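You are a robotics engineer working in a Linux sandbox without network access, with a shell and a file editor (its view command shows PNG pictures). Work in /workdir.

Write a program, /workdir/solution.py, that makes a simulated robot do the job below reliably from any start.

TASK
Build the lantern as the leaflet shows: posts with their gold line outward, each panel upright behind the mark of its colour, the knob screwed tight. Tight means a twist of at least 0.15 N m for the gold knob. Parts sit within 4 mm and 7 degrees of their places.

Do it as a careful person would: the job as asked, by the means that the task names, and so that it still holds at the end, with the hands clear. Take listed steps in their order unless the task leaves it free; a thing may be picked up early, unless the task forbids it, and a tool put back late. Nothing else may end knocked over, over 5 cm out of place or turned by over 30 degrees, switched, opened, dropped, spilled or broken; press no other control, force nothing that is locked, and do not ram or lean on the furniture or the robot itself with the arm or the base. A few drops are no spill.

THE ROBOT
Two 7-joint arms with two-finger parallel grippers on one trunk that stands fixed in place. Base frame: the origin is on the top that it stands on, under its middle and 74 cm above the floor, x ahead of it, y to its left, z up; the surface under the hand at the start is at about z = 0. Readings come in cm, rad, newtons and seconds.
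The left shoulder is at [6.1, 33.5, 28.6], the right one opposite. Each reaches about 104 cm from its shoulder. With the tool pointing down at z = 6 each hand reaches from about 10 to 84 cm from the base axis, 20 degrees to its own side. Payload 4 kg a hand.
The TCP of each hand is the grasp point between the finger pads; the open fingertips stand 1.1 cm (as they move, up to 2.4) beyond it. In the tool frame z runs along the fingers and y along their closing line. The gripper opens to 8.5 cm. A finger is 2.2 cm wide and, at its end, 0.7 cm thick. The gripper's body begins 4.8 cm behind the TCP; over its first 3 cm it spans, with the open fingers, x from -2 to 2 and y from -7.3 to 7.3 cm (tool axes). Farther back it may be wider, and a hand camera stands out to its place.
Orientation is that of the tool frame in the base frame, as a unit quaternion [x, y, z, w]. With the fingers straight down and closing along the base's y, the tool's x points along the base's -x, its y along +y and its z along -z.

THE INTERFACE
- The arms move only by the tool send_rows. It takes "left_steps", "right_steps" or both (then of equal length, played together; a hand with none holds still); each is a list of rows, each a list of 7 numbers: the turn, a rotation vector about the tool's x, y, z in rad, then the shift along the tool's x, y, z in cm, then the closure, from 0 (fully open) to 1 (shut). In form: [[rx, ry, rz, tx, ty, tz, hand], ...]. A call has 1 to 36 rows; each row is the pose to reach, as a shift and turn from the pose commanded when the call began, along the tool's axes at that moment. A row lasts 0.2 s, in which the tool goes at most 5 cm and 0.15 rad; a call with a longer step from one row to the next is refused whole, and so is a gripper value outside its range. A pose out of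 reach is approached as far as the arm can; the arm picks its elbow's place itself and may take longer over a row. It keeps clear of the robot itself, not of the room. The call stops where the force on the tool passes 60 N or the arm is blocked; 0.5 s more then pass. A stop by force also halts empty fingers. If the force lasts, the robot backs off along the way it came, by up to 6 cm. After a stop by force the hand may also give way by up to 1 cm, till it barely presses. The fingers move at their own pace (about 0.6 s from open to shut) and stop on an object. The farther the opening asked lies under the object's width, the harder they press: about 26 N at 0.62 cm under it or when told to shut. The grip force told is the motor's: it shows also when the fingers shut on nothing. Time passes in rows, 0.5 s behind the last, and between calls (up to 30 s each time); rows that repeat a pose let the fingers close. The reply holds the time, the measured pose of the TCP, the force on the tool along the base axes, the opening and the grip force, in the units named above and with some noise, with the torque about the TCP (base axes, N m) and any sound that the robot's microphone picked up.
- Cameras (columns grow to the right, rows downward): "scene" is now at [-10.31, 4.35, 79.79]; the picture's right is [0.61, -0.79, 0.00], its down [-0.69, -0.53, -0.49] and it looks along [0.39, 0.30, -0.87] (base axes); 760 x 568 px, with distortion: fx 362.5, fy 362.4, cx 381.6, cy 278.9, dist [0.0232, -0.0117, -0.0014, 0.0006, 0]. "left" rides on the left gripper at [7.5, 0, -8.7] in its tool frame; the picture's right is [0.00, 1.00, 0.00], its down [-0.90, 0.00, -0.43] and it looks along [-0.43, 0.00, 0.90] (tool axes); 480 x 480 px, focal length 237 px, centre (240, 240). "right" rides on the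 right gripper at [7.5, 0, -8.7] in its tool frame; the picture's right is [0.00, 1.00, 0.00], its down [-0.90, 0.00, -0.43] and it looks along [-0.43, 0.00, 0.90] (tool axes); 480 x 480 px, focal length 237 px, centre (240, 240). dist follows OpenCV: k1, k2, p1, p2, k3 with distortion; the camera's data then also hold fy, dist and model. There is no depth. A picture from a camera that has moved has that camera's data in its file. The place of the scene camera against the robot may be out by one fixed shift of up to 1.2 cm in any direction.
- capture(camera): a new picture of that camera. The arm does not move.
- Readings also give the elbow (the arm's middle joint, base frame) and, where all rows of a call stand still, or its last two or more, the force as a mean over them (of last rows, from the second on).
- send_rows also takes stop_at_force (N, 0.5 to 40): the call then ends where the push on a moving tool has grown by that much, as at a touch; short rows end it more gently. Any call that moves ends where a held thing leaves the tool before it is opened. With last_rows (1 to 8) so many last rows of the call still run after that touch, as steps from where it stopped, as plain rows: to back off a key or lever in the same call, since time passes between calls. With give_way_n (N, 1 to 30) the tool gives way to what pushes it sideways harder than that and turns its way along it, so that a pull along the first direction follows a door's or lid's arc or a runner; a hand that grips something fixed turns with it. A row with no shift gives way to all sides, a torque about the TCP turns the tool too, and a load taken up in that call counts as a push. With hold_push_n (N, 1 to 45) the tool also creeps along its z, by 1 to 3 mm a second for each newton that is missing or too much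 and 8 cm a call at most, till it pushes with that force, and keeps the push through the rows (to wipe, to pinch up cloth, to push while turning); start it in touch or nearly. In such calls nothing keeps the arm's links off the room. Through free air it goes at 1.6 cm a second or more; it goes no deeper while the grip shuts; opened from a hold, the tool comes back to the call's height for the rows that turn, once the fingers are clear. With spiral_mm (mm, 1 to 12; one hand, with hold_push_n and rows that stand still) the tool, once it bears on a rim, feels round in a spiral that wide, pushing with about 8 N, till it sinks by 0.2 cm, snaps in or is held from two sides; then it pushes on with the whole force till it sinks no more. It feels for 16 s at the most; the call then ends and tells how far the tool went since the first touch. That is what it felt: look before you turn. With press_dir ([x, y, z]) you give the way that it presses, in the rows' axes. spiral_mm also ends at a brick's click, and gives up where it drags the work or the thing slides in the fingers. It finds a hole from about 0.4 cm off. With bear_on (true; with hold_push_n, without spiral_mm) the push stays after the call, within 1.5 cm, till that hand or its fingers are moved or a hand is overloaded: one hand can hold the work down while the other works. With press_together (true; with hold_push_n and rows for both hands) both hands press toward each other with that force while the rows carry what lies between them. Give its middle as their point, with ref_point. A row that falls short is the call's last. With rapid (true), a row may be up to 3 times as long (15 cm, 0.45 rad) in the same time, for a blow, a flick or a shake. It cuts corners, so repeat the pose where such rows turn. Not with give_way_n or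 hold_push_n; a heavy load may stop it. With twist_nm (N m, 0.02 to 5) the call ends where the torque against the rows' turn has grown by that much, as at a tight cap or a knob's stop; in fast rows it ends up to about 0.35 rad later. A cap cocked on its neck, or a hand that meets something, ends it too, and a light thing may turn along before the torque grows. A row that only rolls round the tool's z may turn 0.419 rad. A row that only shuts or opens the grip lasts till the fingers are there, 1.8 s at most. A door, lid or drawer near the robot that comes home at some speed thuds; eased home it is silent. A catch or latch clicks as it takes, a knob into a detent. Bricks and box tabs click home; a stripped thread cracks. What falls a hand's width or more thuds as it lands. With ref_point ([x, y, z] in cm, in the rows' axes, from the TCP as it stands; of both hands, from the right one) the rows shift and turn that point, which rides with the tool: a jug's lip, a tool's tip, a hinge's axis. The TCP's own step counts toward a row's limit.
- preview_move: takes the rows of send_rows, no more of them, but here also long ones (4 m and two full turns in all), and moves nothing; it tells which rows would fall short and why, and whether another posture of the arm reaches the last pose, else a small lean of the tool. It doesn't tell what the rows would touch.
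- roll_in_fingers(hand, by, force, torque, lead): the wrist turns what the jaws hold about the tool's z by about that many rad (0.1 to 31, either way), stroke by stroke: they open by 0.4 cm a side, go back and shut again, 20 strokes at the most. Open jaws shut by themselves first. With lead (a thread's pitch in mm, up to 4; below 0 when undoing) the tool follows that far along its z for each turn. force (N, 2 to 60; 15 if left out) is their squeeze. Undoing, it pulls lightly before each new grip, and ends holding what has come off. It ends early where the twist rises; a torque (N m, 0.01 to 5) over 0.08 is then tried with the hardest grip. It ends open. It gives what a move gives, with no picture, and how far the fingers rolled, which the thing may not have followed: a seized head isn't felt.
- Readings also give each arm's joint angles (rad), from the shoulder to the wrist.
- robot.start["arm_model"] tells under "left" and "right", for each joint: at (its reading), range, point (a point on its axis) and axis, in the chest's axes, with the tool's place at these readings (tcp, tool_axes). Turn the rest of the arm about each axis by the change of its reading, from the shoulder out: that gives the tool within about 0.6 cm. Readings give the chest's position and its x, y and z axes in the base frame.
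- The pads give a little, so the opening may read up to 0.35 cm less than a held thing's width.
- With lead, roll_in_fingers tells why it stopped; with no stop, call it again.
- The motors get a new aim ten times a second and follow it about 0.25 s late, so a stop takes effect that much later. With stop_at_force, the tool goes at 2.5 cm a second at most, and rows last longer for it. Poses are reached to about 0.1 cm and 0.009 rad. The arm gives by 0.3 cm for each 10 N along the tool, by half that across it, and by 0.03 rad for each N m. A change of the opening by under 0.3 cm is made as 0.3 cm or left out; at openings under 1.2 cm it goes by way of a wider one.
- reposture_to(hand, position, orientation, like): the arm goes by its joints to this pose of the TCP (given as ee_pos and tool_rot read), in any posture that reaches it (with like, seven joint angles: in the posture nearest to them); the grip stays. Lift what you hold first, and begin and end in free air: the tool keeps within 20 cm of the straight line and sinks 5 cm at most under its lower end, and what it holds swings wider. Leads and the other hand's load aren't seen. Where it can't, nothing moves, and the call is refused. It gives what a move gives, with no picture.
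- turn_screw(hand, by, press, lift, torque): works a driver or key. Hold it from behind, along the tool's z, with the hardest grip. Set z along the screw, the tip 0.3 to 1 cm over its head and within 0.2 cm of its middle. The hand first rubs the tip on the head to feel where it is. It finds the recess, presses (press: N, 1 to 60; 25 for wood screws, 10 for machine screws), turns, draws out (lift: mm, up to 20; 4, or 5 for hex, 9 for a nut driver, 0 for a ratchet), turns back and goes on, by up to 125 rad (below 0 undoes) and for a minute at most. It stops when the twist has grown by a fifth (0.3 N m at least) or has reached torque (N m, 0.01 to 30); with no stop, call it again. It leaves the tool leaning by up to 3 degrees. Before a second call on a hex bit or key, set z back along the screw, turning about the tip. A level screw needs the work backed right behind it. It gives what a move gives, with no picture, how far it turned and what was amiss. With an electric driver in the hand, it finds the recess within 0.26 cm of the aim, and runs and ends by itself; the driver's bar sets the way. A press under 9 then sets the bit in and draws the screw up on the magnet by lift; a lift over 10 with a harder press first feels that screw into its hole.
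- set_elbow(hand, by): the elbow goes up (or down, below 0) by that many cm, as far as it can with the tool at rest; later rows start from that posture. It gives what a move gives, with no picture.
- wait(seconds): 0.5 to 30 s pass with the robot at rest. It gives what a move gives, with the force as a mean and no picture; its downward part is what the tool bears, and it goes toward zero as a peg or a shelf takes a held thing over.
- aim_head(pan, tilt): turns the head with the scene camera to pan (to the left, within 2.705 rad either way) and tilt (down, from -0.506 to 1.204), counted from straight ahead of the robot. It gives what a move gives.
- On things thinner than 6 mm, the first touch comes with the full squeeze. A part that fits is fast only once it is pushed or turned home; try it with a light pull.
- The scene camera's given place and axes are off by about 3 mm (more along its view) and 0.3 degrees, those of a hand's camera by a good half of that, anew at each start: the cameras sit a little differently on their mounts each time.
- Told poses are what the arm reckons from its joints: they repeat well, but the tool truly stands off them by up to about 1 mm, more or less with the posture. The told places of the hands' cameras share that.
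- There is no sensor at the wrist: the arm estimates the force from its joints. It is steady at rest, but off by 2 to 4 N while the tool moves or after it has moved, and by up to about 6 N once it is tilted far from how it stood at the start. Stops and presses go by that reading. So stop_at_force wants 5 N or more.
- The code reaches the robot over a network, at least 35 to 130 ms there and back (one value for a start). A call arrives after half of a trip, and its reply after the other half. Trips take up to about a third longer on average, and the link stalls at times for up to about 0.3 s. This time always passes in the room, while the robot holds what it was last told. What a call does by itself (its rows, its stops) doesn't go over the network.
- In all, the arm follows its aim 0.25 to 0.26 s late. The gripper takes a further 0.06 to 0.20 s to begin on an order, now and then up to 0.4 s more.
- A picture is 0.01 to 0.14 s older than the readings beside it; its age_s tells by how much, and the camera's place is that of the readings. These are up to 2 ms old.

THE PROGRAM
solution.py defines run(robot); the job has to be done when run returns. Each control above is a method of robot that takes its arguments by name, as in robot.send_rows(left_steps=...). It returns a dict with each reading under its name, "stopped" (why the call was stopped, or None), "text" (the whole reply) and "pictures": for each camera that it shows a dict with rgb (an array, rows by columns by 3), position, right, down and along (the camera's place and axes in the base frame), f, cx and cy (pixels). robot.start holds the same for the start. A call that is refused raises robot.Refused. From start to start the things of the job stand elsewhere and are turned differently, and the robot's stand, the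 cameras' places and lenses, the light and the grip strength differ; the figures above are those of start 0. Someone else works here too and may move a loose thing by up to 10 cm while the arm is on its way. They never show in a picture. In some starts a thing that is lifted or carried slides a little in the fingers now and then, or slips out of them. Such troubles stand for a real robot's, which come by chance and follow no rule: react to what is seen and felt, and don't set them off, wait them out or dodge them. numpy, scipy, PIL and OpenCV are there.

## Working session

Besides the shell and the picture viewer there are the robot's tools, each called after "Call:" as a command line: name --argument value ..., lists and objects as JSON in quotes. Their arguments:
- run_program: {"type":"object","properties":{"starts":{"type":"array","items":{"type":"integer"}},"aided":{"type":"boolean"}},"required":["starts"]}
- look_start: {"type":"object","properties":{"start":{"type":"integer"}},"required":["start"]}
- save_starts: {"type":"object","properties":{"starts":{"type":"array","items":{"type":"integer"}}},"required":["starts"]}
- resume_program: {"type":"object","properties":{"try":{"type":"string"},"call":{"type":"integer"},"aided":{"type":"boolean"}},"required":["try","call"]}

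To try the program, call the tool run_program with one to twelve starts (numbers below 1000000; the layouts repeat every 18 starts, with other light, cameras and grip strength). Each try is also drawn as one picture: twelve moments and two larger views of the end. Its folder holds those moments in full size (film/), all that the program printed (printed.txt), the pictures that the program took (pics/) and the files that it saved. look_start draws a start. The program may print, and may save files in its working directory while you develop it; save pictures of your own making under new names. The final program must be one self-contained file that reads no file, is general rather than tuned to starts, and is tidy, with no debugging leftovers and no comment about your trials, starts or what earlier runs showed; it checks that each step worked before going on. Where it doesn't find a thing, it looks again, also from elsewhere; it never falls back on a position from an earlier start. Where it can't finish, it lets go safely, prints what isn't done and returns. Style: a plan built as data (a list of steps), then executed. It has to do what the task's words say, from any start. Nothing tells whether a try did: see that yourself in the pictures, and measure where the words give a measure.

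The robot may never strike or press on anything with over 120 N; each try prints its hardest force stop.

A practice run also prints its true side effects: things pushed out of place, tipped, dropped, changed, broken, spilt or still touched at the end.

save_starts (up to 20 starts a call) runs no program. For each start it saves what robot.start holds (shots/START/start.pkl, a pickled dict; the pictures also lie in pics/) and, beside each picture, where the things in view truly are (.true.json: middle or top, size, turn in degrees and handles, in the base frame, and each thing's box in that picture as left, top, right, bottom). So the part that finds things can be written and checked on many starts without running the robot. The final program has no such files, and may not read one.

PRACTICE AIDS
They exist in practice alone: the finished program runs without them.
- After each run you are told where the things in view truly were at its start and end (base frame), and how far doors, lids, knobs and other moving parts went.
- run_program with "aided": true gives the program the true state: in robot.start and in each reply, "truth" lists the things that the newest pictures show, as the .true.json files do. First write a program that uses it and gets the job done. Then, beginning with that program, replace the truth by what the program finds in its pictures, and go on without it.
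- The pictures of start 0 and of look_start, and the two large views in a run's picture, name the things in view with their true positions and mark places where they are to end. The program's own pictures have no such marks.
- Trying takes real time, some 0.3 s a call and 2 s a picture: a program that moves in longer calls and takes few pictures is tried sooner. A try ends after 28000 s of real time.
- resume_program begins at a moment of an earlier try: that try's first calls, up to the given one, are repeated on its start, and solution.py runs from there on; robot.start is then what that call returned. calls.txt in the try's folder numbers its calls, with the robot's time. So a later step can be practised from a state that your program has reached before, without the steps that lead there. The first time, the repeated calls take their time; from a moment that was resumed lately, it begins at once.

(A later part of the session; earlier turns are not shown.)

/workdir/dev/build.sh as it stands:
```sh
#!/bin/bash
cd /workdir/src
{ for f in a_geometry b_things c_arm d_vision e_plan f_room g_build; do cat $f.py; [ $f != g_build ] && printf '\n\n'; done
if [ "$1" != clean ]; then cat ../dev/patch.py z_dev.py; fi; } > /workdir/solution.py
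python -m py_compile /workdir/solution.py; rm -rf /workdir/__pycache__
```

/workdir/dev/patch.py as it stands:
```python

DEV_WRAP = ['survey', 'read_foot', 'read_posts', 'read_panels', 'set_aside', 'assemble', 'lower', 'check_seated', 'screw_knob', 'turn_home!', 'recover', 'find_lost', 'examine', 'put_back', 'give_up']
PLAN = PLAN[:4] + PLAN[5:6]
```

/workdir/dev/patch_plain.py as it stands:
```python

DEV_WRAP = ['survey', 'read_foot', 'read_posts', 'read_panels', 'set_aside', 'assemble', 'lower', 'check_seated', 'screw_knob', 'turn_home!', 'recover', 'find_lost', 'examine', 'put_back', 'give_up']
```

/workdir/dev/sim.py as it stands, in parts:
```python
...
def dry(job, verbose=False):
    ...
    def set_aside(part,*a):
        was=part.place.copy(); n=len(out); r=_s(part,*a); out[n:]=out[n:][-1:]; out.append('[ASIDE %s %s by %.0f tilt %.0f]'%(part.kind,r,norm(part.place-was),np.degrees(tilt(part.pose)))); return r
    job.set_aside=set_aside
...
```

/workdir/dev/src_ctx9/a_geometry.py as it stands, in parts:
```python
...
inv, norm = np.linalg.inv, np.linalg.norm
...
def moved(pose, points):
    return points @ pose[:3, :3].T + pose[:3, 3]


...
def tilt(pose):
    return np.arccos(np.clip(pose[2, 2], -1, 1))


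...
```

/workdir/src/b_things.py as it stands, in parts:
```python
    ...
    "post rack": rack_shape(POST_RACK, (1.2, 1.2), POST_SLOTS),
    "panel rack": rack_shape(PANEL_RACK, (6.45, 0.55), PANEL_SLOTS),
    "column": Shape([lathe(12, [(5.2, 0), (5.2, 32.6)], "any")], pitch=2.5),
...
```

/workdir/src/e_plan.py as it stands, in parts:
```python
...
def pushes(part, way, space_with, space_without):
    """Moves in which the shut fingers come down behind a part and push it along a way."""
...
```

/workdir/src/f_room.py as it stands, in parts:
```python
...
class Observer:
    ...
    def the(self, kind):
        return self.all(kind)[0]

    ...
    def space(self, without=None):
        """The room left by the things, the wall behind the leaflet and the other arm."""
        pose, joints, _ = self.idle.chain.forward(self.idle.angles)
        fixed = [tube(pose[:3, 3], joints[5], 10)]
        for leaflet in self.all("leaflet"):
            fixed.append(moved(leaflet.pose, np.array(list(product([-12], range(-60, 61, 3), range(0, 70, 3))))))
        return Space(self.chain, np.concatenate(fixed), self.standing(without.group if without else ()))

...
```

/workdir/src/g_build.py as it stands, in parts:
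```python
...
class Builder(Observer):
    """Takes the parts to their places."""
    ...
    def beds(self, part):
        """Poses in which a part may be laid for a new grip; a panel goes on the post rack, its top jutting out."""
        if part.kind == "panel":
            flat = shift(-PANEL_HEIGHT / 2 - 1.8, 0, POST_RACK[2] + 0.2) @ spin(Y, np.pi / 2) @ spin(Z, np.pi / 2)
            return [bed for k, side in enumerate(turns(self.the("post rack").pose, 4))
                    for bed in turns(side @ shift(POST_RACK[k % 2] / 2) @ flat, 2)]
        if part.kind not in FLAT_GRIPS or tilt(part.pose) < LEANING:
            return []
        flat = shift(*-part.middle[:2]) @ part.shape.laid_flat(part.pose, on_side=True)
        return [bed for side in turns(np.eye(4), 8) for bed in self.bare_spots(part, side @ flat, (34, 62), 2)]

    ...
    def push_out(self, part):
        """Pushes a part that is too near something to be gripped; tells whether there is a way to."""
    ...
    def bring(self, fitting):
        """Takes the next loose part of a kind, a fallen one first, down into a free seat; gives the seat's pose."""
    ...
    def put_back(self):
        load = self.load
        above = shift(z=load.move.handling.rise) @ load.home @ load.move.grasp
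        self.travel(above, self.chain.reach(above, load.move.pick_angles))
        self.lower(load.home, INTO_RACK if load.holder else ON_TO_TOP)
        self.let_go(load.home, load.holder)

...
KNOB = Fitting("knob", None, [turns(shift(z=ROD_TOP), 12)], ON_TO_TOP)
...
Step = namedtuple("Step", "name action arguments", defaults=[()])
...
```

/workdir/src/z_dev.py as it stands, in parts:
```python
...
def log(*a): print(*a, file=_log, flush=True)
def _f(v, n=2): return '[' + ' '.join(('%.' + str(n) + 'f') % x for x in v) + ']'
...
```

```bash
cd /workdir; cat src/d_vision.py
```

```text
# ---------------------------------------------------------------- pictures

COLOURS = ["table", "any", "red", "brown", "tan", "white", "gold", "cream", "mark"]


def ramp(value, low, high):
    return np.clip((value - low) / (high - low), 0, 1)


def colour_maps(rgb, free):
    """How much each pixel speaks for (+) or against (-) each colour, judged against the blue table."""
    logs = np.log(rgb + 4)
    blue = free & (logs[..., 2] - logs[..., 0] > 0.2) & (logs[..., 2] - logs[..., 1] > 0.07) & (rgb[..., 2] > 45)
    if blue.sum() > 3000:
        logs = logs - np.median(logs[blue], axis=0) + np.log([104, 128, 154])
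    warm, cool, light = logs[..., 0] - logs[..., 1], logs[..., 2] - logs[..., 1], logs[..., 1] - np.log(128)
    table = ramp(cool - warm, 0.14, 0.26) * ramp(cool, 0.03, 0.1)
    red = ramp(warm, 0.4, 0.65) * ramp(light + warm, -0.55, -0.3)
    brown = ramp(warm, -0.02, 0.08) * ramp(light + warm, 0.2, -0.1) * ramp(cool, -0.4, -0.25) * (1 - red)
    yellow = ramp(warm, 0.0, 0.08) * ramp(warm, 0.65, 0.45)
    tan = yellow * ramp(cool, -0.1, -0.2) * ramp(cool, -0.85, -0.65) * ramp(light, -0.9, -0.5)
    gold = yellow * ramp(cool, -0.35, -0.6)
    white = ramp(abs(warm), 0.18, 0.1) * ramp(abs(cool + 0.05), 0.25, 0.15) * ramp(light, -0.1, 0.15)
    cream = ramp(abs(warm - 0.22), 0.28, 0.2) * ramp(abs(cool + 0.12), 0.17, 0.1) * ramp(light, -0.9, -0.3)
    glare = ramp(rgb.min(2), 215, 240)
    mark = np.maximum(red, ramp(light, 0.1, 0.3) * (1 - table))
    against = [1 - table, red, brown, tan, white, gold, np.max([cream, white, glare], axis=0), mark]
    return np.stack([1.3 * table - 0.3] + [colour - table for colour in against], -1).astype(np.float32)


@lru_cache(None)
def hand_mask(width, eye, focal, size):
    """Which pixels of the hand camera the hand itself leaves free."""
    eye = np.reshape(eye, (4, 4))
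    u, v = np.meshgrid(*[(np.arange(0, size, 4) + 2 - size / 2) / focal] * 2)
    far = moved(eye, 40 * np.c_[u.ravel(), v.ravel(), np.ones(u.size)])
    hidden = Solid(hand(width).pieces[:-3]).hides(far, eye[:3, 3], slack=-0.15).reshape(u.shape)
    return cv2.resize(hidden.astype(np.float32), (size, size)) == 0


class Picture:
    """A picture of the hand camera; mount is the shared correction to the camera's told pose."""

    def __init__(self, data, tool, width, mount):
        self.told = shift(*data["position"])
        self.told[:3, :3] = Rotation.from_matrix(np.array([data["right"], data["down"], data["along"]]).T).as_matrix()
        self.mount, self.focal = mount, data["f"]
        self.centre = np.array([data["cx"], data["cy"]]) - 0.5
        self.size = len(data["rgb"])
        self.rgb = cv2.GaussianBlur(np.asarray(data["rgb"], np.float32), (0, 0), 0.7)
        self.eye = inv(tool) @ self.told
        self.free = hand_mask(width, tuple(self.eye.round(2).ravel()), self.focal, self.size)
        self.maps = colour_maps(self.rgb, self.free)

    def imagined(self, tool):
        """The same camera with the tool elsewhere, to tell what would be in view."""
        other = copy(self)
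        other.told = tool @ self.eye
        return other

    @property
    def pose(self):
        return self.told @ screw(self.mount)

    def pixels(self, points):
        local = moved(inv(self.pose), points)
        return local[..., :2] / np.maximum(local[..., 2:], 0.01) * self.focal + self.centre

    def cells(self, points, free):
        """The nearest row and column for each point, and whether the picture shows that place."""
        u, v = np.moveaxis(np.clip(self.pixels(points) + 0.5, 0, self.size - 1).astype(int), -1, 0)
        return v, u, (np.minimum(u, v) > 2) & (np.maximum(u, v) < self.size - 3) & free[v, u]

    def sample(self, pixels):
        flat = pixels.reshape(len(pixels), -1, 2).astype(np.float32)
        return cv2.remap(self.rgb, flat, None, cv2.INTER_LINEAR, borderMode=cv2.BORDER_REPLICATE).reshape(*pixels.shape[:-1], 3)

    def shows(self, points, things):
        """Which points are in view and hidden by none of the things."""
        shown = self.cells(points, self.free)[2]
        for thing in things:
            back, solid = inv(thing.pose), thing.shape.solid
            local, eye = moved(back, points), moved(back, self.pose[:3, 3])
            rays = local - eye
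            near = shown & (norm(np.cross(rays, solid.middle - eye), axis=1) < solid.radius * norm(rays, axis=1))
            if near.any():
                shown[near] = ~solid.hides(local[near], eye)
        return shown

    def without(self, things, margin=0, above=0):
        """The free pixels that show none of the things, their pieces that end below some height left out."""
        free = self.free.astype(np.uint8)
        for thing in things:
            for piece in thing.shape.solid.pieces:
                points = moved(thing.pose, piece.corners)
                points = points[moved(inv(self.pose), points)[:, 2] > 1]
                if len(points) > 2 and points[:, 2].max() > above:
                    cv2.fillConvexPoly(free, cv2.convexHull(self.pixels(points).round().astype(np.int32)), 0)
        return cv2.erode(free, np.ones((2 * margin + 1,) * 2)) > 0

    def explained(self, things):
        """How well each pixel has the colour of a thing that is known to be there."""
        return np.max([self.maps[..., colour_codes(thing)[0]].clip(0) * ~self.without([thing]) for thing in things], axis=0)


# ---------------------------------------------------------------- finding things by colour

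def colour_codes(thing):
    return np.array([COLOURS.index(thing.colour or colour) for colour in thing.shape.colours])


def probes_of(thing, rest, members):
    """Points to look at on a thing in a resting pose, and on the table round it, with their colours."""
    parts = [(rest @ inv(thing.pose) @ member.pose, member.shape) for member in members]
    points = np.concatenate([moved(pose, shape.probes) for pose, shape in parts])
    normals = np.concatenate([shape.normals @ pose[:3, :3].T for pose, shape in parts])
    colours = np.concatenate([colour_codes(member) for member in members])
    outline = moved(rest, thing.shape.solid.corners)[:, :2]
    outline = outline[ConvexHull(outline).vertices]
    for a, b in zip(outline, np.roll(outline, -1, 0)):
        out = np.r_[b[1] - a[1], a[0] - b[0], 0] / norm(b - a)
        rim = np.c_[np.linspace(a, b, int(norm(b - a)) + 3)[1:-1], np.zeros(int(norm(b - a)) + 1)] + 0.7 * out
        points, normals = np.r_[points, rim], np.r_[normals, [out + 0.3 * Z] * len(rim)]
        colours = np.r_[colours, [0] * len(rim)]
    keep = normals[:, 2] > -0.5
    for pose, shape in parts[1:]:
        keep &= (colours == 0) | ~shape.solid.hides(moved(inv(pose), points + 0.6 * normals), moved(inv(pose), 200 * Z))
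    keep = np.flatnonzero(keep)
    keep = np.random.default_rng(0).permutation(keep)
    rank = np.array([(colours[keep[:i]] == colours[k]).sum() for i, k in enumerate(keep)])
    keep = keep[np.argsort(rank, kind="stable")][:min(200, (rank < 80).sum())]
    return points[keep], normals[keep], colours[keep]


def colour_score(places, probes, pictures, masks):
    """How well the colours agree, up to 1, for each (x, y, yaw); a colour that is all but missing weighs heavily."""
    points, normals, colours = probes
    cos, sin = np.cos(places[:, 2:]), np.sin(places[:, 2:])

    def turned(v):
        return np.stack([cos * v[:, 0] - sin * v[:, 1], sin * v[:, 0] + cos * v[:, 1], 0 * cos + v[:, 2]], -1)

    points, normals = turned(points) + places[:, None] * (1, 1, 0), turned(normals)
    total, count = 0, 0
    for picture, mask in zip(pictures, masks):
        v, u, seen = picture.cells(points, mask)
        seen &= np.einsum("ijk,ijk->ij", normals, picture.pose[:3, 3] - points) > 0
        total, count = total + picture.maps[v, u, colours] * seen, count + seen
    kinds = np.unique(colours)[:, None] == colours
    each = (total @ kinds.T) / (count @ kinds.T + 0.15 * kinds.sum(1))
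    return each.mean(1) + 2 * np.minimum(each[:, 1:].min(1) - 0.3, 0) / len(kinds)


def agreement(things, pictures, around):
    """How well the colours agree with some things where they are believed to be."""
    scores = []
    for thing, picture in product(things, pictures):
        points, normals = moved(thing.pose, thing.shape.probes), thing.shape.normals @ thing.pose[:3, :3].T
        shown = ((picture.pose[:3, 3] - points) * normals).sum(1) > 0
        shown[shown] = picture.shows((points + 0.5 * normals)[shown], around)
        v, u, _ = picture.cells(points[shown], picture.free)
        scores += list(picture.maps[v, u, colour_codes(thing)[shown]])
    return np.mean(scores or [0])


def leaders(places, scores, each, count):
    """The best places, but only a few from each part of the table."""
    places = places[np.argsort(-scores)][:20 * count]
    cells = np.unique(places[:, :2] // 5, axis=0, return_inverse=True)[1].ravel()
    order = np.argsort(cells, kind="stable")
    rank = np.arange(len(order)) - np.searchsorted(cells[order], cells[order])
    return places[np.sort(order[rank < each])][:count]


def search(thing, pictures, known, middle, radius):
    """Likely places for a thing within a radius by its colours: (score, pose) pairs, the best first."""
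    masks = [picture.without(known) for picture in pictures]
    taken = cKDTree(np.concatenate([[(1e3, 1e3)]] + [moved(t.pose, t.shape.skin)[:, :2] for t in known]))
    pitch = np.clip(thing.shape.solid.radius / 6, 0.7, 2.5)
    axis = np.arange(-radius, radius + pitch, pitch)
    grid = np.array([xy for xy in product(axis, axis) if np.hypot(*xy) <= radius]) + middle[:2]
    spots = [picture.cells(np.c_[grid, np.full(len(grid), 1.0)], mask) for picture, mask in zip(pictures, masks)]
    filled = sum(picture.maps[v, u, 1] * seen for picture, (v, u, seen) in zip(pictures, spots)) > 0
    grid = grid[filled & (taken.query(grid)[0] > 1.0)]
    rng, found = np.random.default_rng(0), []
    for rest in thing.shape.rests if len(grid) else ():
        probes = probes_of(thing, rest, thing.group)
        repeat = thing.shape.repeat if tilt(rest) < 0.1 else 2 * np.pi
        yaws = np.arange(0, repeat + 1e-6, 0.2 if pitch > 1 else 0.5) + heading(thing.pose) - repeat / 2
        places = np.array([(*xy, yaw) for xy in grid for yaw in yaws
                           if thing.kind != "leaflet" or xy @ (np.cos(yaw), np.sin(yaw)) < 0])
        for count, each, keep in ((15, 40, 4000), (60, 8, 400), (None, 2, 24)):
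            few = [array[:count] for array in probes]
            scores = np.concatenate([colour_score(chunk, few, pictures, masks)
                                     for chunk in np.array_split(places, len(places) // 10000 + 1)])
            places = leaders(places, scores, each, keep)
        for spread in (0.6, 0.5, 0.4, 0.25, 0.15, 0.1):
            trials = places + rng.normal(size=(16, *places.shape)) * spread * (pitch, pitch, 0.25 * (repeat > 0))
            trials[0] = places
            scores = colour_score(trials.reshape(-1, 3), probes, pictures, masks).reshape(16, -1)
            places = trials[scores.argmax(0), np.arange(len(places))]
        found += [(score, shift(*place[:2]) @ spin(Z, place[2]) @ rest) for score, place in zip(scores.max(0), places)]
    return sorted(found, key=lambda pair: -pair[0])


def search_fallen(thing, pictures, known, middle, radius):
    """Likely poses for a thing that may lie or lean any way within a radius: (score, pose) pairs, the best first."""
    rng, solid = np.random.default_rng(0), thing.shape.solid
    few = rng.permutation(len(thing.shape.probes))[:120]
    probes, colours = thing.shape.probes[few] - solid.middle, colour_codes(thing)[few]
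    main = np.bincount(colours).argmax()
    masks = [(picture.without(known, margin=2, above=3), picture.explained(known) + 0.25) for picture in pictures]

    def evidence(points, codes, normals=None):
        total, count = 0, 0
        for picture, (mask, doubt) in zip(pictures, masks):
            v, u, seen = picture.cells(points, mask)
            sight = points - picture.pose[:3, 3]
            facing = 1 if normals is None else abs(np.einsum("ijk,ijk->ij", normals, sight)) / norm(sight, axis=2)
            total, count = total + (picture.maps[v, u, codes] - doubt[v, u]) * seen * facing, count + seen
        return total / (count + 3) - (points[..., 2] < -0.2)

    def scores(places, count):
        axes = Rotation.from_rotvec(places[:, 3:]).as_matrix().transpose(0, 2, 1)
        return evidence(probes[:count] @ axes + places[:, None, :3], colours[:count], thing.shape.normals[few[:count]] @ axes).mean(1)

    axis = np.arange(-radius, radius, 0.9)
    grid = np.stack(np.meshgrid(axis + middle[0], axis + middle[1], np.arange(0.5, 16, 0.9)), -1).reshape(-1, 3)
    places = np.repeat(leaders(grid, evidence(grid, main), 100, 500), 120, axis=0)
    places = np.c_[places, Rotation.random(len(places), random_state=0).as_rotvec()]
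    for count, keep, spread in ((12, 600, 1.2), (25, 400, 1.0), (40, 200, 0.8), (40, 100, 0.6), (60, 60, 0.5),
                                (60, 40, 0.4), (120, 30, 0.3), (120, 30, 0.2), (120, 30, 0.1)):
        places = leaders(places, scores(places, count), keep // 3, keep)
        for _ in range(2):
            trials = places + rng.normal(size=(12, *places.shape)) * spread * np.repeat((1, 1.5 / solid.radius), 3)
            trials[0] = places
            places = trials[scores(trials.reshape(-1, 6), count).reshape(12, -1).argmax(0), np.arange(len(places))]
    found = [(score, screw(place) @ shift(*-solid.middle)) for score, place in zip(scores(places, None), places)]
    return sorted(found, key=lambda pair: -pair[0])


# ---------------------------------------------------------------- fitting things by their edges

def visible_edges(picture, things, around):
    """Points on the outlines and creases that a picture should show, with the edges' directions and bright sides."""
    edges = np.concatenate([thing.shape.edges @ thing.pose[:3, :3].T + np.outer([1, 0, 0, 0, 0], thing.place)
                            for thing in things])
    point, along, first, second, bright = edges.transpose(1, 0, 2)
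    sight = picture.pose[:3, 3] - point
    sight /= norm(sight, axis=1)[:, None]
    facing = np.sort([(first * sight).sum(1), (second * sight).sum(1)], axis=0)
    keep = (facing[1] > 0) & ((facing[0] < 0) | (facing[0] > 0.15) & ((first * second).sum(1) < 0.6) & ~bright.any(1))
    keep &= abs((along * sight).sum(1)) < 0.97
    keep[keep] = picture.shows(point[keep], around)
    return point[keep], along[keep], bright[keep]


def find_edges(picture, things, around, reach):
    """Looks across each visible edge for the step in colour: points, pixel normals, pixels, found."""
    point, along, bright = visible_edges(picture, things, around)
    if not len(point):
        return point, np.zeros((0, 2)), np.zeros((0, 2)), np.zeros(0, bool)
    pixel = picture.pixels(point)
    tangent = picture.pixels(point + 0.01 * along) - pixel
    tangent /= norm(tangent, axis=1)[:, None]
    normal = tangent[:, ::-1] * (-1, 1)
    across = np.arange(-reach - 2, reach + 2.1, 0.25)
    spots = pixel[:, None, None] + normal[:, None, None] * across[:, None, None] + tangent[:, None, None] * [[-1], [0], [1]]
    profile = picture.sample(spots).mean(2)
    rise, across = profile[:, 4:] - profile[:, :-4], across[2:-2]
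    lighter = ((picture.pixels(point + 0.01 * bright) - pixel) * normal).sum(1)
    slope = norm(rise, axis=-1) * (rise.sum(2) * lighter[:, None] >= 0)
    peaks = (slope >= np.roll(slope, 1, 1)) & (slope >= np.roll(slope, -1, 1)) & (abs(across) <= reach)
    best = (np.sqrt(slope) * peaks * np.exp(-(across / reach) ** 2)).argmax(1)
    height = (slope * peaks)[np.arange(len(best)), best]
    weight = np.clip(slope - 0.7 * height[:, None], 0, None) * (abs(across - across[best, None]) < 1.3) + 1e-9
    offset = (weight * across).sum(1) / weight.sum(1)
    return point, normal, pixel + normal * offset[:, None], height > 3


def fit(thing, pictures, around, play, frame=None, mount_play=(0,) * 6, reaches=(5, 3, 2, 1.5, 1.5), members=None):
    """Moves a thing until its edges lie on those in the pictures; gives the share that do, across its worst direction.

    play is how far it is likely to be off along and about the axes of frame, by default its own pose.
    With mount_play the camera's mount is corrected along with it.
    """
    frame, play = thing.pose if frame is None else frame, np.r_[play, mount_play]
    axes, start, change = frame[:3, :3], inv(frame) @ thing.pose, np.zeros(12)
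    for reach in reaches:
        rows, misses = [np.zeros((0, 12))], []
        pivot = frame[:3, 3] + axes @ (change * play)[:3]
        for picture in pictures:
            point, normal, pixel, found = find_edges(picture, members or thing.group, around, reach)
            local = moved(inv(picture.pose), point)
            slope = np.c_[normal, -(normal * local[:, :2]).sum(1) / local[:, 2]] * picture.focal / local[:, 2:]
            push = slope @ picture.pose[:3, :3].T
            rows.append(np.c_[push @ axes, np.cross(point - pivot, push) @ axes, -slope, -np.cross(local, slope)])
            misses += list(np.where(found, ((pixel - picture.pixels(point)) * normal).sum(1), 1e3))
        rows, misses, step = np.concatenate(rows), np.array(misses), np.zeros(12)
        ways, rows = (rows[:, :3] / norm(rows[:, :3], axis=1)[:, None])[:, play[:3] > 0], rows * play
        if (misses < 1e3).sum() < 8:
            return 0.0
        for scale in np.geomspace(reach, max(0.35, reach / 5), 6):
            weight = 1 / (1 + ((misses - rows @ step) / scale) ** 2) ** 2
            step = np.linalg.solve((rows.T * weight) @ rows + np.eye(12), (rows.T * weight) @ misses - change)
        change += step
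        thing.move_to(frame @ screw((change * play)[:6]) @ start)
        pictures[0].mount += (step * play)[6:]
    met, doubt = ways[abs(misses - rows @ step) < 0.8], 4 * np.eye(ways.shape[1])
    worst = eigvalsh(met.T @ met + doubt, ways.T @ ways + doubt)[0]
    buried = (thing.gaps(around, thing.pose) < -0.25).mean() > 0.3
    return 0.0 if buried else min(len(met) / (len(ways) + 8), worst + 0.15)


def best_fit(thing, starts, merit, favour=0.025):
    """Fits a thing from several poses and leaves it at the best result; the first start is favoured."""
    results = []
    for start in starts:
        thing.move_to(start)
        results.append((merit() + favour * (not results), thing.pose))
    best, pose = max(results, key=lambda result: result[0], default=(0, thing.pose))
    thing.move_to(pose)
    return best
```

```bash
cd /workdir; cat > dev/patch_push.py <<'E'

DEV_WRAP = ['survey', 'read_foot', 'set_aside', 'push_out!', 'assemble', 'lower', 'check_seated', 'recover', 'find_lost', 'examine', 'put_back', 'give_up', 'shove!', 'fetch']
def shove(self, kind):
    part = self.the(kind)
    def plan(part):
        skin = moved(part.pose, part.shape.skin) * (1, 1, 0); ways = []
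        for t in self.things:
            if t.kind in ('foot', 'post rack', 'panel rack', 'crown', 'roof', 'carton'):
                pts = moved(t.pose, t.shape.skin); pts = pts[pts[:, 2] < 1.5] * (1, 1, 0)
                d, i = cKDTree(pts).query(skin); k = d.argmin()
                ways.append((d[k] + (0 if t.kind in ('foot', 'post rack', 'panel rack') else 10), t.kind, (pts[i[k]] - skin[k])))
        for d, k, way in sorted(ways, key=lambda w: w[0]):
            if norm(way) > 1.5:
                for m in pushes(part, way * (1 - 0.1 / norm(way)), self.space(), self.space(part)):
                    log('  SHOVE', kind, 'to', k, _f(way), 'from', _f(part.middle)); return m
    self.plan_push = plan
    try: self.push_out(part)
    finally: del self.plan_push
    log('  SHOVED', _f(part.middle), 'tilt %.0f' % np.degrees(tilt(part.pose)))
def fetch(self):
    knob = self.the('knob')
    if not _S: 
        _S.append(1); self.push_out(knob); log('  PUSHED', _f(knob.middle), 'tilt %.0f' % np.degrees(tilt(knob.pose)))
    seat = self.bring(KNOB); self.put_back()
_S = []
Builder.shove, Builder.fetch = shove, fetch
PLAN = PLAN[:3] + [Step('shove lamp', shove, ['lamp']), Step('shove knob', shove, ['knob']), PLAN[5], Step('fetch', fetch), PLAN[-1]]
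E
cp dev/patch_push.py dev/patch.py; dev/build.sh; sed -i "s/'set_aside', /'set_aside', 'push_out!', /" dev/patch_plain.py
```

```text
(no output)
```

Call:
run_program --starts '[10,12,17,2]' --aided true

```text
start 10: the program ran to its end; ended at 502 s after 210 calls; force stops 0; side effects: none; picture: runs/036_start10/film.png
truly, at the start (base frame, cm): lantern foot middle [52.1, 47.8, 9.9], turned 65.0 degrees; lantern lamp middle [40.5, 63.9, 2.4], turned -148.0 degrees; lantern post middle [57.2, 80.8, 7.6], turned 134.0 degrees; red lantern panel middle [20.1, 47.7, 6.0], turned -125.0 degrees; lantern post middle [53.3, 77.0, 7.6], turned 134.0 degrees; lantern post middle [49.3, 73.2, 7.6], turned 134.0 degrees; red lantern panel middle [23.4, 45.4, 6.0], turned -125.0 degrees; lantern post middle [60.7, 77.1, 7.6], turned 134.0 degrees; cream lantern panel middle [18.6, 38.5, 6.0], turned -125.0 degrees; lantern post middle [56.7, 73.3, 7.6], turned 134.0 degrees; red lantern panel middle [26.7, 43.1, 6.0], turned -125.0 degrees; lantern post middle [52.7, 69.6, 7.6], turned 134.0 degrees; cream lantern panel middle [21.9, 36.2, 6.0], turned -125.0 degrees; lantern crown middle [71.7, 63.4, 1.4], turned -168.0 degrees; lantern roof middle [36.9, 28.0, 2.3], turned 145.0 degrees; gold knob middle [34.4, 53.4, 1.3], turned 112.0 degrees
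truly, at the end (base frame, cm): lantern foot middle [50.9, 47.3, 9.9], turned 65.0 degrees; lantern lamp middle [50.9, 47.3, 4.4], turned 89.0 degrees; lantern post middle [57.2, 80.8, 7.6], turned 134.0 degrees; red lantern panel middle [20.1, 47.7, 6.0], turned -125.0 degrees; lantern post middle [53.3, 77.0, 7.6], turned 134.0 degrees; lantern post middle [49.3, 73.2, 7.6], turned 134.0 degrees; red lantern panel middle [23.4, 45.4, 6.0], turned -125.0 degrees; lantern post middle [60.7, 77.1, 7.6], turned 134.0 degrees; cream lantern panel middle [18.6, 38.5, 6.0], turned -125.0 degrees; lantern post middle [56.7, 73.3, 7.6], turned 134.0 degrees; red lantern panel middle [26.7, 43.1, 6.0], turned -125.0 degrees; lantern post middle [52.7, 69.6, 7.6], turned 134.0 degrees; cream lantern panel middle [21.9, 36.2, 6.0], turned -125.0 degrees; lantern crown middle [71.7, 63.4, 1.4], turned -168.0 degrees; lantern roof middle [36.9, 28.0, 2.3], turned 145.0 degrees; gold knob middle [30.0, 59.0, 1.7], turned -179.0 degrees
The lantern is built.

start 12: the program ran to its end; ended at 497 s after 205 calls; force stops 0; side effects: none; picture: runs/036_start12/film.png
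truly, at the start (base frame, cm): lantern foot middle [48.2, 48.4, 9.9], turned 132.0 degrees; lantern lamp middle [41.4, 62.0, 2.4], turned -155.0 degrees; lantern post middle [57.5, 84.8, 7.6], turned 151.0 degrees; red lantern panel middle [21.2, 48.7, 6.0], turned -128.0 degrees; lantern post middle [54.8, 79.9, 7.6], turned 151.0 degrees; lantern post middle [52.2, 75.1, 7.6], turned 151.0 degrees; red lantern panel middle [24.4, 46.3, 6.0], turned -128.0 degrees; lantern post middle [61.9, 82.4, 7.6], turned 151.0 degrees; cream lantern panel middle [19.3, 39.6, 6.0], turned -128.0 degrees; lantern post middle [59.2, 77.5, 7.6], turned 151.0 degrees; red lantern panel middle [27.6, 43.8, 6.0], turned -128.0 degrees; lantern post middle [56.6, 72.7, 7.6], turned 151.0 degrees; cream lantern panel middle [22.4, 37.2, 6.0], turned -128.0 degrees; lantern crown middle [66.1, 60.8, 1.4], turned -47.0 degrees; lantern roof middle [36.0, 29.6, 2.3], turned -120.0 degrees; gold knob middle [33.7, 55.1, 1.3], turned -138.0 degrees
truly, at the end (base frame, cm): lantern foot middle [45.6, 47.5, 9.9], turned 132.0 degrees; lantern lamp middle [45.7, 47.5, 4.4], turned -172.0 degrees; lantern post middle [57.5, 84.8, 7.6], turned 151.0 degrees; red lantern panel middle [21.2, 48.7, 6.0], turned -128.0 degrees; lantern post middle [54.8, 79.9, 7.6], turned 151.0 degrees; lantern post middle [52.2, 75.1, 7.6], turned 151.0 degrees; red lantern panel middle [24.4, 46.3, 6.0], turned -128.0 degrees; lantern post middle [61.9, 82.4, 7.6], turned 151.0 degrees; cream lantern panel middle [19.3, 39.6, 6.0], turned -128.0 degrees; lantern post middle [59.2, 77.5, 7.6], turned 151.0 degrees; red lantern panel middle [27.6, 43.8, 6.0], turned -128.0 degrees; lantern post middle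 [56.6, 72.7, 7.6], turned 151.0 degrees; cream lantern panel middle [22.4, 37.2, 6.0], turned -128.0 degrees; lantern crown middle [66.1, 60.8, 1.4], turned -47.0 degrees; lantern roof middle [36.0, 29.6, 2.3], turned -120.0 degrees; gold knob middle [32.1, 57.0, 1.7], turned 31.0 degrees
The lantern is built.

start 17: the program ran to its end; ended at 503 s after 216 calls; force stops 9, the hardest at 88 N; side effects: none; picture: runs/036_start17/film.png
truly, at the start (base frame, cm): lantern foot middle [56.3, 49.3, 9.9], turned 161.0 degrees; lantern lamp middle [36.3, 51.9, 2.4], turned 138.0 degrees; lantern post middle [50.5, 78.4, 7.6], turned 142.0 degrees; red lantern panel middle [19.9, 50.7, 6.0], turned -129.0 degrees; lantern post middle [47.1, 74.0, 7.6], turned 142.0 degrees; lantern post middle [43.7, 69.7, 7.6], turned 142.0 degrees; red lantern panel middle [23.0, 48.2, 6.0], turned -129.0 degrees; lantern post middle [54.5, 75.3, 7.6], turned 142.0 degrees; lantern post middle [51.1, 71.0, 7.6], turned 142.0 degrees; red lantern panel middle [26.2, 45.7, 6.0], turned -129.0 degrees; lantern post middle [47.7, 66.6, 7.6], turned 142.0 degrees; cream lantern panel middle [20.9, 39.1, 6.0], turned -129.0 degrees; lantern crown middle [72.9, 66.6, 1.4], turned 33.0 degrees; lantern roof middle [34.0, 29.1, 2.3], turned 148.0 degrees; gold knob middle [41.8, 57.2, 1.3], turned -33.0 degrees; lantern carton middle [43.7, -4.8, 6.0], turned -132.0 degrees
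truly, at the end (base frame, cm): lantern foot middle [44.5, 43.4, 9.9], turned 77.0 degrees; lantern lamp middle [44.4, 43.3, 4.4], turned 130.0 degrees; red lantern panel middle [19.9, 50.7, 6.0], turned -129.0 degrees; cream lantern panel middle [14.7, 44.2, 6.0], turned -129.0 degrees; lantern post middle [43.7, 69.7, 7.6], turned 142.0 degrees; red lantern panel middle [23.0, 48.2, 6.0], turned -129.0 degrees; lantern post middle [54.5, 75.3, 7.6], turned 142.0 degrees; cream lantern panel middle [17.8, 41.6, 6.0], turned -129.0 degrees; lantern post middle [51.1, 71.0, 7.6], turned 142.0 degrees; red lantern panel middle [26.2, 45.7, 6.0], turned -129.0 degrees; lantern post middle [47.7, 66.6, 7.6], turned 142.0 degrees; cream lantern panel middle [20.9, 39.1, 6.0], turned -129.0 degrees; lantern crown middle [72.9, 66.6, 1.4], turned 33.0 degrees; lantern roof middle [34.0, 29.1, 2.3], turned 148.0 degrees; gold knob middle [44.5, 43.4, 21.3], turned 11.0 degrees; lantern leaflet middle [69.3, 23.9, 13.3], turned -134.0 degrees
fetch: the arm fell short of its aim
fetch: the arm met something on its way
fetch: the arm met something on its way
fetch: the arm met something on its way
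fetch: the arm met something on its way
fetch: the arm met something on its way
fetch: the arm met something on its way
fetch: the arm met something on its way
fetch: the arm met something on its way
Not done: fetch; take the hand clear

start 2: the program ran to its end; ended at 616 s after 263 calls; force stops 0; side effects: none; picture: runs/036_start2/film.png
truly, at the start (base frame, cm): lantern foot middle [54.1, 48.0, 9.9], turned 44.0 degrees; lantern lamp middle [40.2, 50.8, 2.4], turned -42.0 degrees; lantern post middle [53.3, 82.7, 7.6], turned 139.0 degrees; red lantern panel middle [23.9, 47.3, 6.0], turned -126.0 degrees; lantern post middle [49.7, 78.5, 7.6], turned 139.0 degrees; cream lantern panel middle [19.0, 40.5, 6.0], turned -126.0 degrees; lantern post middle [46.0, 74.4, 7.6], turned 139.0 degrees; red lantern panel middle [27.2, 44.9, 6.0], turned -126.0 degrees; lantern post middle [57.1, 79.4, 7.6], turned 139.0 degrees; cream lantern panel middle [22.2, 38.1, 6.0], turned -126.0 degrees; lantern post middle [53.4, 75.2, 7.6], turned 139.0 degrees; red lantern panel middle [30.4, 42.6, 6.0], turned -126.0 degrees; lantern post middle [49.8, 71.1, 7.6], turned 139.0 degrees; cream lantern panel middle [25.5, 35.8, 6.0], turned -126.0 degrees; lantern crown middle [65.2, 67.3, 1.4], turned -122.0 degrees; lantern roof middle [41.9, 30.8, 2.3], turned 134.0 degrees
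truly, at the end (base frame, cm): lantern foot middle [52.2, 46.5, 9.9], turned 52.0 degrees; lantern lamp middle [52.3, 46.4, 4.4], turned -48.0 degrees; lantern post middle [53.3, 82.7, 7.6], turned 139.0 degrees; red lantern panel middle [23.9, 47.3, 6.0], turned -126.0 degrees; lantern post middle [49.7, 78.5, 7.6], turned 139.0 degrees; cream lantern panel middle [19.0, 40.5, 6.0], turned -126.0 degrees; lantern post middle [46.0, 74.4, 7.6], turned 139.0 degrees; red lantern panel middle [27.2, 44.9, 6.0], turned -126.0 degrees; lantern post middle [57.1, 79.4, 7.6], turned 139.0 degrees; cream lantern panel middle [22.2, 38.1, 6.0], turned -126.0 degrees; lantern post middle [53.4, 75.2, 7.6], turned 139.0 degrees; red lantern panel middle [30.4, 42.6, 6.0], turned -126.0 degrees; lantern post middle [49.8, 71.1, 7.6], turned 139.0 degrees; cream lantern panel middle [25.5, 35.8, 6.0], turned -126.0 degrees; lantern crown middle [65.2, 67.3, 1.4], turned -122.0 degrees; lantern roof middle [41.9, 30.8, 2.3], turned 134.0 degrees
fetch: the arm fell short of its aim
The lantern is built.
```

```bash
cd /workdir; grep -vE "agree|search " runs/036_start17/log.txt | sed -n '/^SHOVE /,$p' | grep -vE "(fit|best) (roof|crown|panel rack|post rack)" | cut -c1-220 | head -150
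```

```text
SHOVE #31 lamp
PUSH_OUT #31 lamp
  SHOVE lamp to panel rack [-4.18 -2.89 0.00] from [36.67 51.81 2.40]
   #32 send t82 [56.73 49.08 35.98] e [-0.01 0.03 -0.02] F [2 -1 -1] w 0.0
   #33 repo t85 [38.32 59.61 12.49] e [-0.01 -0.00 -0.03] F [2 -1 -1] w 0.0
   #34 repo t86 [36.55 58.33 8.49] e [-0.01 0.03 -0.01] F [2 -0 -1] w 0.0
   #35 send t87 [36.57 58.33 8.50] e [0.01 0.03 0.00] F [2 -0 -2] w 0.0
   #37 send t89 [36.56 64.27 8.47] e [0.00 -0.03 -0.03] F [2 -1 -1] w 0.0
   #39 send t90 [36.55 58.26 8.47] e [-0.01 -0.04 -0.03] F [2 -1 -2] w 0.0
  fit lamp [13, 14] s0.91 d [-0.43 0.06 0.00] [0 0 3] z 0.00 T [0.06 0.03 0.00] yaw -0.0 tilt 0/0
   #40 send t94 [38.43 55.06 2.77] e [0.02 0.00 0.01] F [1 -1 -2] w 0.0
   #41 send t99 [34.72 52.15 2.71] e [-0.03 -0.01 -0.05] F [3 -2 -1] w 0.0
   #42 send t101 [32.43 55.49 8.51] e [-0.03 0.03 0.01] F [1 1 -2] w 0.0
FIND_LOST #42
  best lamp [13, 14] [] d [0.00 0.00 0.00] [0 -0 -0] z -0.05 T [3.75 2.94 0.05] yaw -0.0 tilt 0/0
  fit lamp [17, 18] s0.87 d [0.06 -0.08 -0.00] [-0 -0 -9] z -0.00 T [0.08 -0.05 0.00] yaw 0.0 tilt 0/0
  SHOVED [32.92 49.15 2.40] tilt 0
SHOVE #51 knob
PUSH_OUT #51 knob
  SHOVE knob to foot [4.09 -4.30 0.00] from [42.22 57.04 1.35]
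   #52 send t129 [35.17 42.50 30.00] e [-0.03 0.02 0.00] F [2 -0 2] w 0.0
   #53 repo t139 [40.02 59.36 9.58] e [0.00 0.01 0.01] F [1 1 1] w 0.0
   #54 send t140 [40.02 59.37 9.59] e [0.00 0.02 0.02] F [1 1 1] w 0.0
   #56 send t142 [46.00 59.37 14.56] e [-0.02 0.02 -0.01] F [2 0 -1] w 0.0
   #58 send t144 [40.01 59.36 9.61] e [-0.01 0.01 0.04] F [2 0 -2] w 0.0
   #59 send t145 [40.00 53.36 9.56] e [-0.02 0.01 -0.01] F [2 -1 -1] w 0.0
   #61 send t147 [40.02 59.35 9.59] e [0.00 -0.00 0.02] F [1 -1 -0] w 0.0
  fit knob [20, 21] s0.75 d [0.00 -0.43 0.06] [6 0 -0] z 1.35 T [-0.02 -0.03 -0.05] yaw -0.0 tilt 90/90
  fit knob [20, 21] s0.53 d [0.01 -0.23 -0.02] [-115 -0 -43] z 1.74 T [-0.11 -0.03 0.14] yaw -0.0 tilt 90/111
  fit knob [20, 21] s0.49 d [0.00 0.07 0.01] [74 0 -0] z 1.35 T [-0.43 -0.33 -0.05] yaw 0.0 tilt 90/90
  fit knob [20, 21] s0.41 d [-0.19 -0.11 -0.00] [0 -0 22] z 0.00 T [-0.62 -0.31 -0.35] yaw 0.0 tilt 90/0
  best knob [20, 21] [0.77 0.56 0.54] d [0.38 0.16 0.09] [148 -358 27] z 1.35 T [-0.02 -0.04 -0.05] yaw 0.0 tilt 90/90
  best knob [20, 21] [0.76 0.76] d [0.00 0.01 0.00] [4 0 -0] z 1.35 T [-0.02 -0.04 -0.05] yaw 0.0 tilt 90/90
  best knob [20, 21] [0.76 0.00 0.00] d [0.00 0.00 -0.00] [0 0 -0] z 1.35 T [-0.02 -0.04 -0.05] yaw 0.0 tilt 90/90
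   #62 send t154 [39.63 59.55 2.56] e [0.00 -0.01 -0.01] F [1 -0 -1] w 0.0
   #63 send t161 [44.02 55.14 2.56] e [-0.02 0.01 -0.01] F [1 -0 -0] w 0.0
   #64 send t163 [44.01 55.09 9.54] e [-0.03 -0.04 -0.03] F [2 0 -0] w 0.0
FIND_LOST #64
  best knob [20, 21] [] d [0.00 0.00 0.00] [0 0 -0] z 1.35 T [-4.42 4.39 -0.05] yaw -0.0 tilt 90/90
  fit knob [24, 25] s0.86 d [0.00 -0.13 0.09] [-97 -0 0] z 1.35 
  fit knob [24, 25] s0.48 d [0.00 -0.02 -0.06] [-98 0 0] z 1.35 
  fit knob [24, 25] s0.46 d [-0.03 -0.28 0.08] [-179 -0 -67] z 1.74 
  fit knob [24, 25] s0.45 d [-0.08 0.07 0.00] [-0 0 -4] z 0.00 
  fit knob [24, 25] s0.45 d [-0.04 0.48 0.10] [10 -0 4] z 1.74 
  best knob [24, 25] [0.85 0.84 0.84] d [0.00 -0.01 0.00] [-7 0 -0] z 1.35 
  SHOVED [45.80 53.40 1.35] tilt 90
ASSEMBLE #74 lamp
 moves lamp ['5.6@36'] q [-0.73 0.89 0.00 1.71 -0.20 1.15 -0.17] [-0.67 0.81 0.00 1.84 -1.13 0.69 -0.82] 1.1s
  fit lamp [26, 27] s0.90 d [0.10 0.05 -0.00] [0 0 4] z -0.00 T [-0.02 -0.09 0.00] yaw -0.0 tilt 0/0
  pinch lamp t215 w 3.81 lean 36 roll 0
  fit foot [28, 29] s0.89 d [-0.00 -0.02 0.00] [0 0 -1] z 0.00 T [-0.01 0.05 0.05] yaw -0.1 tilt 0/0
LOWER #90
  best lamp [31] [0.80 0.24 0.17] d [0.83 -5.91 -0.00] [14 -8 -4] z 22.03 T [6.03 15.01 0.07] yaw 0.0 tilt 0/1
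   #101 send t273 [55.69 49.72 4.83] e [-0.00 -0.04 0.78] F [0 0 -2] w 3.81 TOUCH
CHECK_SEATED #104 lamp
  fit foot [32, 33] s0.82 d [0.05 -0.04 0.00] [0 0 -2] z 0.00 T [-0.05 0.09 0.05] yaw -0.0 tilt 0/0
  fit lamp [32, 33] s0.92 d [-0.06 0.01 0.01] [-4 3 -0] z 2.01 T [-0.02 0.04 -0.01] yaw 0.0 tilt 0/0
FETCH #108
PUSH_OUT #108 knob
   #109 send t284 [52.45 52.29 10.48] e [0.01 -0.04 0.03] F [1 1 -2] w 0.0
   #110 repo t287 [47.52 56.24 13.56] e [-0.03 0.01 -0.01] F [2 1 -1] w 0.0
   #111 repo t288 [47.49 56.39 9.56] e [-0.01 0.04 -0.01] F [1 0 -1] w 0.0
   #112 send t290 [47.50 56.36 9.57] e [0.00 0.01 -0.00] F [1 0 -1] w 0.0
   #114 send t291 [47.49 50.34 9.60] e [-0.01 -0.01 0.03] F [1 1 -2] w 0.0
   #116 send t293 [47.48 56.39 9.54] e [-0.02 0.04 -0.03] F [1 -0 -2] w 0.0
   #117 send t294 [41.52 56.39 9.60] e [0.02 0.04 0.03] F [2 -0 -2] w 0.0
   #119 send t296 [47.46 56.34 9.54] e [-0.04 -0.01 -0.03] F [3 1 -1] w 0.0
  fit knob [35, 36] s0.69 d [0.00 0.08 -0.05] [9 0 -0] z 1.35 T [-0.08 0.01 -0.05] yaw -0.0 tilt 90/90
  fit knob [35, 36] s0.43 d [0.02 0.05 -0.00] [-0 0 -0] z -0.00 T [-0.20 -0.12 -0.35] yaw 0.0 tilt 90/0
  fit knob [35, 36] s0.44 d [0.00 -0.10 -0.12] [-25 -0 0] z 1.35 T [-0.48 -0.22 -0.05] yaw 0.0 tilt 90/90
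  best knob [35, 36] [0.48 0.45 0.44] d [0.91 -0.14 1.35] [2213 19 -2213] z 1.35 T [-0.80 -0.57 -0.05] yaw -0.0 tilt 90/90
  best knob [35, 36] [0.70 0.48] d [-0.00 0.42 2.27] [2744 -0 -0] z 1.35 T [-0.08 0.01 -0.05] yaw -0.0 tilt 90/90
  best knob [35, 36] [0.70 0.38 0.35] d [-0.00 0.01 -0.00] [2 0 -0] z 1.35 T [-0.08 0.01 -0.05] yaw -0.0 tilt 90/90
   #120 send t303 [47.58 56.31 2.56] e [-0.04 -0.01 -0.01] F [1 -1 1] w 0.0
   #121 send t310 [43.99 50.24 2.56] e [-0.01 -0.02 -0.01] F [2 1 -1] w 0.0
   #122 send t312 [43.49 49.40 2.52] e [-0.01 -0.02 -0.05] F [2 1 -1] w 0.0
   #123 send t314 [43.47 49.42 9.54] e [-0.03 0.00 -0.03] F [2 1 -1] w 0.0
FIND_LOST #123
  best knob [35, 36] [] d [0.00 -0.00 -0.00] [-0 0 -0] z 1.30 T [4.01 6.94 0.00] yaw 0.0 tilt 90/90
  fit knob [39, 40] s0.54 d [0.00 -0.21 -0.07] [-149 -0 0] z 1.35 
  fit knob [39, 40] s0.44 d [0.03 0.11 0.00] [-0 -0 -2] z -0.00 
  fit knob [39, 40] s0.39 d [0.00 0.20 0.05] [170 0 -0] z 1.35 
  best knob [39, 40] [0.85 0.81 0.55] d [-0.39 -0.07 0.18] [-59 359 -11] z 1.74 
  PUSHED [41.97 46.54 1.16] tilt 111
SET_ASIDE #131 knob
 moves knob ['2.1@0'] q [-0.05 0.65 0.40 2.14 -0.57 0.45 0.88] [-0.31 0.58 0.00 1.32 0.00 1.24 1.17] 0.3s
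 moves knob ['4.4@45'] q [0.50 0.96 0.40 1.90 0.51 0.80 -2.49] [0.17 0.94 0.00 1.78 0.65 1.09 0.35] 0.3s
 moves knob ['4.3@-45'] q [0.02 1.06 0.00 1.42 0.34 1.40 0.30] [-1.25 0.93 -0.40 2.06 -0.68 0.66 2.61] 0.3s
 moves knob ['4.4@45'] q [-0.84 1.08 -0.40 1.45 -0.03 1.34 2.61] [0.17 0.94 0.00 1.78 0.65 1.09 0.35] 0.1s
 moves knob ['4.4@-45'] q [-0.85 0.93 0.00 1.84 -0.77 1.03 -0.37] [-1.25 0.93 -0.40 2.06 -0.68 0.66 2.61] 0.2s
 moves knob ['1.6@-70'] q [-0.27 0.67 0.00 1.96 0.18 0.62 2.13] [-0.57 0.75 0.00 1.86 -0.40 0.82 2.15] 1.5s
  fit knob [41, 42] s0.79 d [-0.01 -0.03 0.03] [-7 0 -3] z 1.74 T [-0.04 -0.02 -0.06] yaw -0.0 tilt 110/111
  fit knob [41, 42] s0.80 d [0.02 -0.04 -0.05] [-17 0 -6] z 1.74 T [-0.04 -0.02 -0.06] yaw 0.0 tilt 110/111
  fit knob [41, 42] s0.49 d [0.04 -0.03 -0.00] [-0 0 6] z 0.00 T [-0.13 -0.46 -0.55] yaw 0.0 tilt 110/0
  fit knob [41, 42] s0.46 d [-0.03 -0.10 0.07] [5 -0 2] z 1.74 T [-0.22 -0.83 -0.06] yaw -0.0 tilt 110/111
  best knob [41, 42] [0.80 0.80 0.56] d [-0.00 0.00 0.00] [0 -0 0] z 1.74 T [-0.04 -0.02 -0.06] yaw -0.0 tilt 110/111
  best knob [41, 42] [0.80 0.80] d [0.00 0.00 -0.00] [1 0 0] z 1.74 T [-0.04 -0.02 -0.06] yaw -0.0 tilt 110/111
  best knob [41, 42] [0.80 0.37 0.35] d [-0.00 -0.00 0.00] [-1 0 -0] z 1.74 T [-0.04 -0.02 -0.06] yaw -0.0 tilt 110/111
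  pinch knob t362 w 2.73 lean -70 roll 0
LOWER #142
  best knob [43] [0.65 0.60 0.42] d [-2.92 -0.45 0.76] [-764 -346 -134] z 4.20 T [-0.01 0.02 -0.01] yaw -0.0 tilt 89/90
   #145 send t371 [42.15 45.67 3.55] e [-0.00 -0.03 0.80] F [2 -0 1] w 2.73 TOUCH
  fit knob [44, 45] s0.75 d [-0.00 0.11 0.08] [13 0 -0] z 1.35 T [-0.09 0.05 -0.05] yaw -0.0 tilt 90/90
  fit knob [44, 45] s0.50 d [-0.04 -0.06 0.11] [5 0 2] z 1.74 T [-0.06 0.10 0.14] yaw 0.0 tilt 90/111
  fit knob [44, 45] s0.47 d [-0.12 -0.09 -0.00] [-0 0 1] z -0.00 T [0.09 -0.50 -0.35] yaw 0.0 tilt 90/0
  fit knob [44, 45] s0.47 d [-0.02 0.11 0.06] [98 0 37] z 1.74 T [-0.16 -0.44 0.14] yaw 0.0 tilt 90/111
  fit knob [44, 45] s0.35 d [0.00 -0.16 -0.14] [-96 -0 0] z 1.35 T [0.27 -0.51 -0.05] yaw -0.0 tilt 90/90
  best knob [44, 45] [0.80 0.78 0.52] d [0.41 -0.09 0.00] [-72 -359 -13] z 1.35 T [-0.09 0.05 -0.05] yaw -0.0 tilt 90/90
  best knob [44, 45] [0.76 0.74] d [-0.00 0.03 -0.00] [18 -0 -0] z 1.35 T [-0.09 0.05 -0.05] yaw 0.0 tilt 90/90
  best knob [44, 45] [0.76 0.40 0.32] d [-0.00 -0.00 -0.00] [0 0 -0] z 1.35 T [-0.09 0.05 -0.05] yaw -0.0 tilt 90/90
SET_ASIDE #152 knob
 moves knob ['1.8@0'] q [-0.27 0.63 0.00 2.10 -0.00 0.41 -2.11] [-0.31 0.58 0.00 1.32 0.00 1.24 1.69] 0.2s
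 moves knob ['4.5@45'] q [0.51 0.95 0.40 1.90 0.52 0.79 -2.50] [-0.83 0.91 0.00 1.89 -0.81 0.99 -0.34] 0.1s
  fit knob [46, 47] s0.80 d [-0.00 -0.04 -0.04] [-12 -0 0] z 1.35 T [-0.06 0.01 -0.05] yaw -0.0 tilt 90/90
  fit knob [46, 47] s0.54 d [-0.01 -0.02 0.03] [-60 0 -22] z 1.74 T [-0.02 -0.10 0.14] yaw 0.0 tilt 90/111
  fit knob [46, 47] s0.42 d [-0.03 0.14 -0.00] [0 -0 -2] z -0.00 T [-0.04 -0.07 -0.35] yaw 0.0 tilt 90/0
  fit knob [46, 47] s0.45 d [-0.07 0.01 0.18] [19 0 7] z 1.74 T [-0.13 -0.79 0.14] yaw 0.0 tilt 90/111
  fit knob [46, 47] s0.43 d [0.04 0.18 -0.11] [48 -0 18] z 1.74 T [0.46 -0.78 0.14] yaw 0.0 tilt 90/111
  best knob [46, 47] [0.81 0.80 0.52] d [0.36 -0.06 0.15] [-45 -359 -8] z 1.35 T [-0.06 0.01 -0.05] yaw 0.0 tilt 90/90
  best knob [46, 47] [0.80 0.80] d [0.00 0.02 0.00] [12 -0 -0] z 1.35 T [-0.06 0.01 -0.05] yaw 0.0 tilt 90/90
  best knob [46, 47] [0.81 0.39 0.39] d [0.00 -0.00 -0.00] [-0 -0 0] z 1.35 T [-0.06 0.01 -0.05] yaw -0.0 tilt 90/90
  pinch knob t412 w 2.79 lean 45 roll 0
LOWER #168
  best knob [48] [0.67 0.44 0.24] d [-1.64 -0.62 3.49] [-11 -1599 7] z 3.00 T [0.04 0.00 -0.05] yaw 0.0 tilt 1/2
   #171 send t427 [41.60 44.30 2.72] e [0.00 0.05 0.83] F [2 1 1] w 2.79 TOUCH
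  fit knob [49, 50] s0.86 d [-0.13 0.03 -0.00] [-0 0 2] z 0.00 T [0.02 -0.13 0.05] yaw -0.0 tilt 0/0
 moves knob ['1.8@0'] q [-0.27 0.63 0.00 2.10 0.00 0.41 2.60] [-0.31 0.58 0.00 1.32 0.00 1.24 1.17] 0.2s
  fit knob [51, 52] s0.85 d [0.15 -0.04 0.00] [-0 0 2] z -0.00 T [0.02 0.02 0.05] yaw -0.0 tilt 0/0
  pinch knob t456 w 2.73 lean 0 roll 0
  fit foot [53, 54] s0.86 d [-0.01 0.04 0.00] [0 0 1] z 0.00 T [-0.05 0.05 0.05] yaw -0.1 tilt 0/0
LOWER #195
  best knob [55] [0.80 0.78 0.32] d [5.93 -1.12 0.07] [12 5 1] z 22.77 
   #198 send t474 [56.33 49.29 22.41] e [0.05 -0.02 0.79] F [2 -1 -1] w 2.67 TOUCH
PUT_BACK #198
  TROUBLE put_back the arm fell short of its aim
  TROUBLE fetch the arm fell short of its aim
RECOVER #199
PUT_BACK #201
   #203 repo t484 [45.50 44.00 18.05] e [3.52 1.02 10.26] F [2 -1 -1] w 2.51 stops so far: 1, the hardest at 65 N stopped (left hand): the force on the tool passed its limit at 65 N (the readings are from after the stop)
  TROUBLE put_back the arm met something on its way
  TROUBLE recover the arm met something on its way
RECOVER #203
PUT_BACK #203
   #204 repo t486 [45.46 44.05 18.10] e [3.48 1.07 10.31] F [-1 -3 1] w 2.51 stops so far: 2, the hardest at 81 N stopped (left hand): the force on the tool passed its limit at 81 N (the readings are from after the stop)
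  TROUBLE put_back the arm met something on its way
  TROUBLE recover the arm met something on its way
RECOVER #204
PUT_BACK #204
   #205 repo t487 [45.30 44.03 18.26] e [3.32 1.05 10.47] F [0 -1 -4] w 2.51 stops so far: 3, the hardest at 88 N stopped (left hand): the force on the tool passed its limit at 88 N (the readings are from after the stop)
  TROUBLE put_back the arm met something on its way
```

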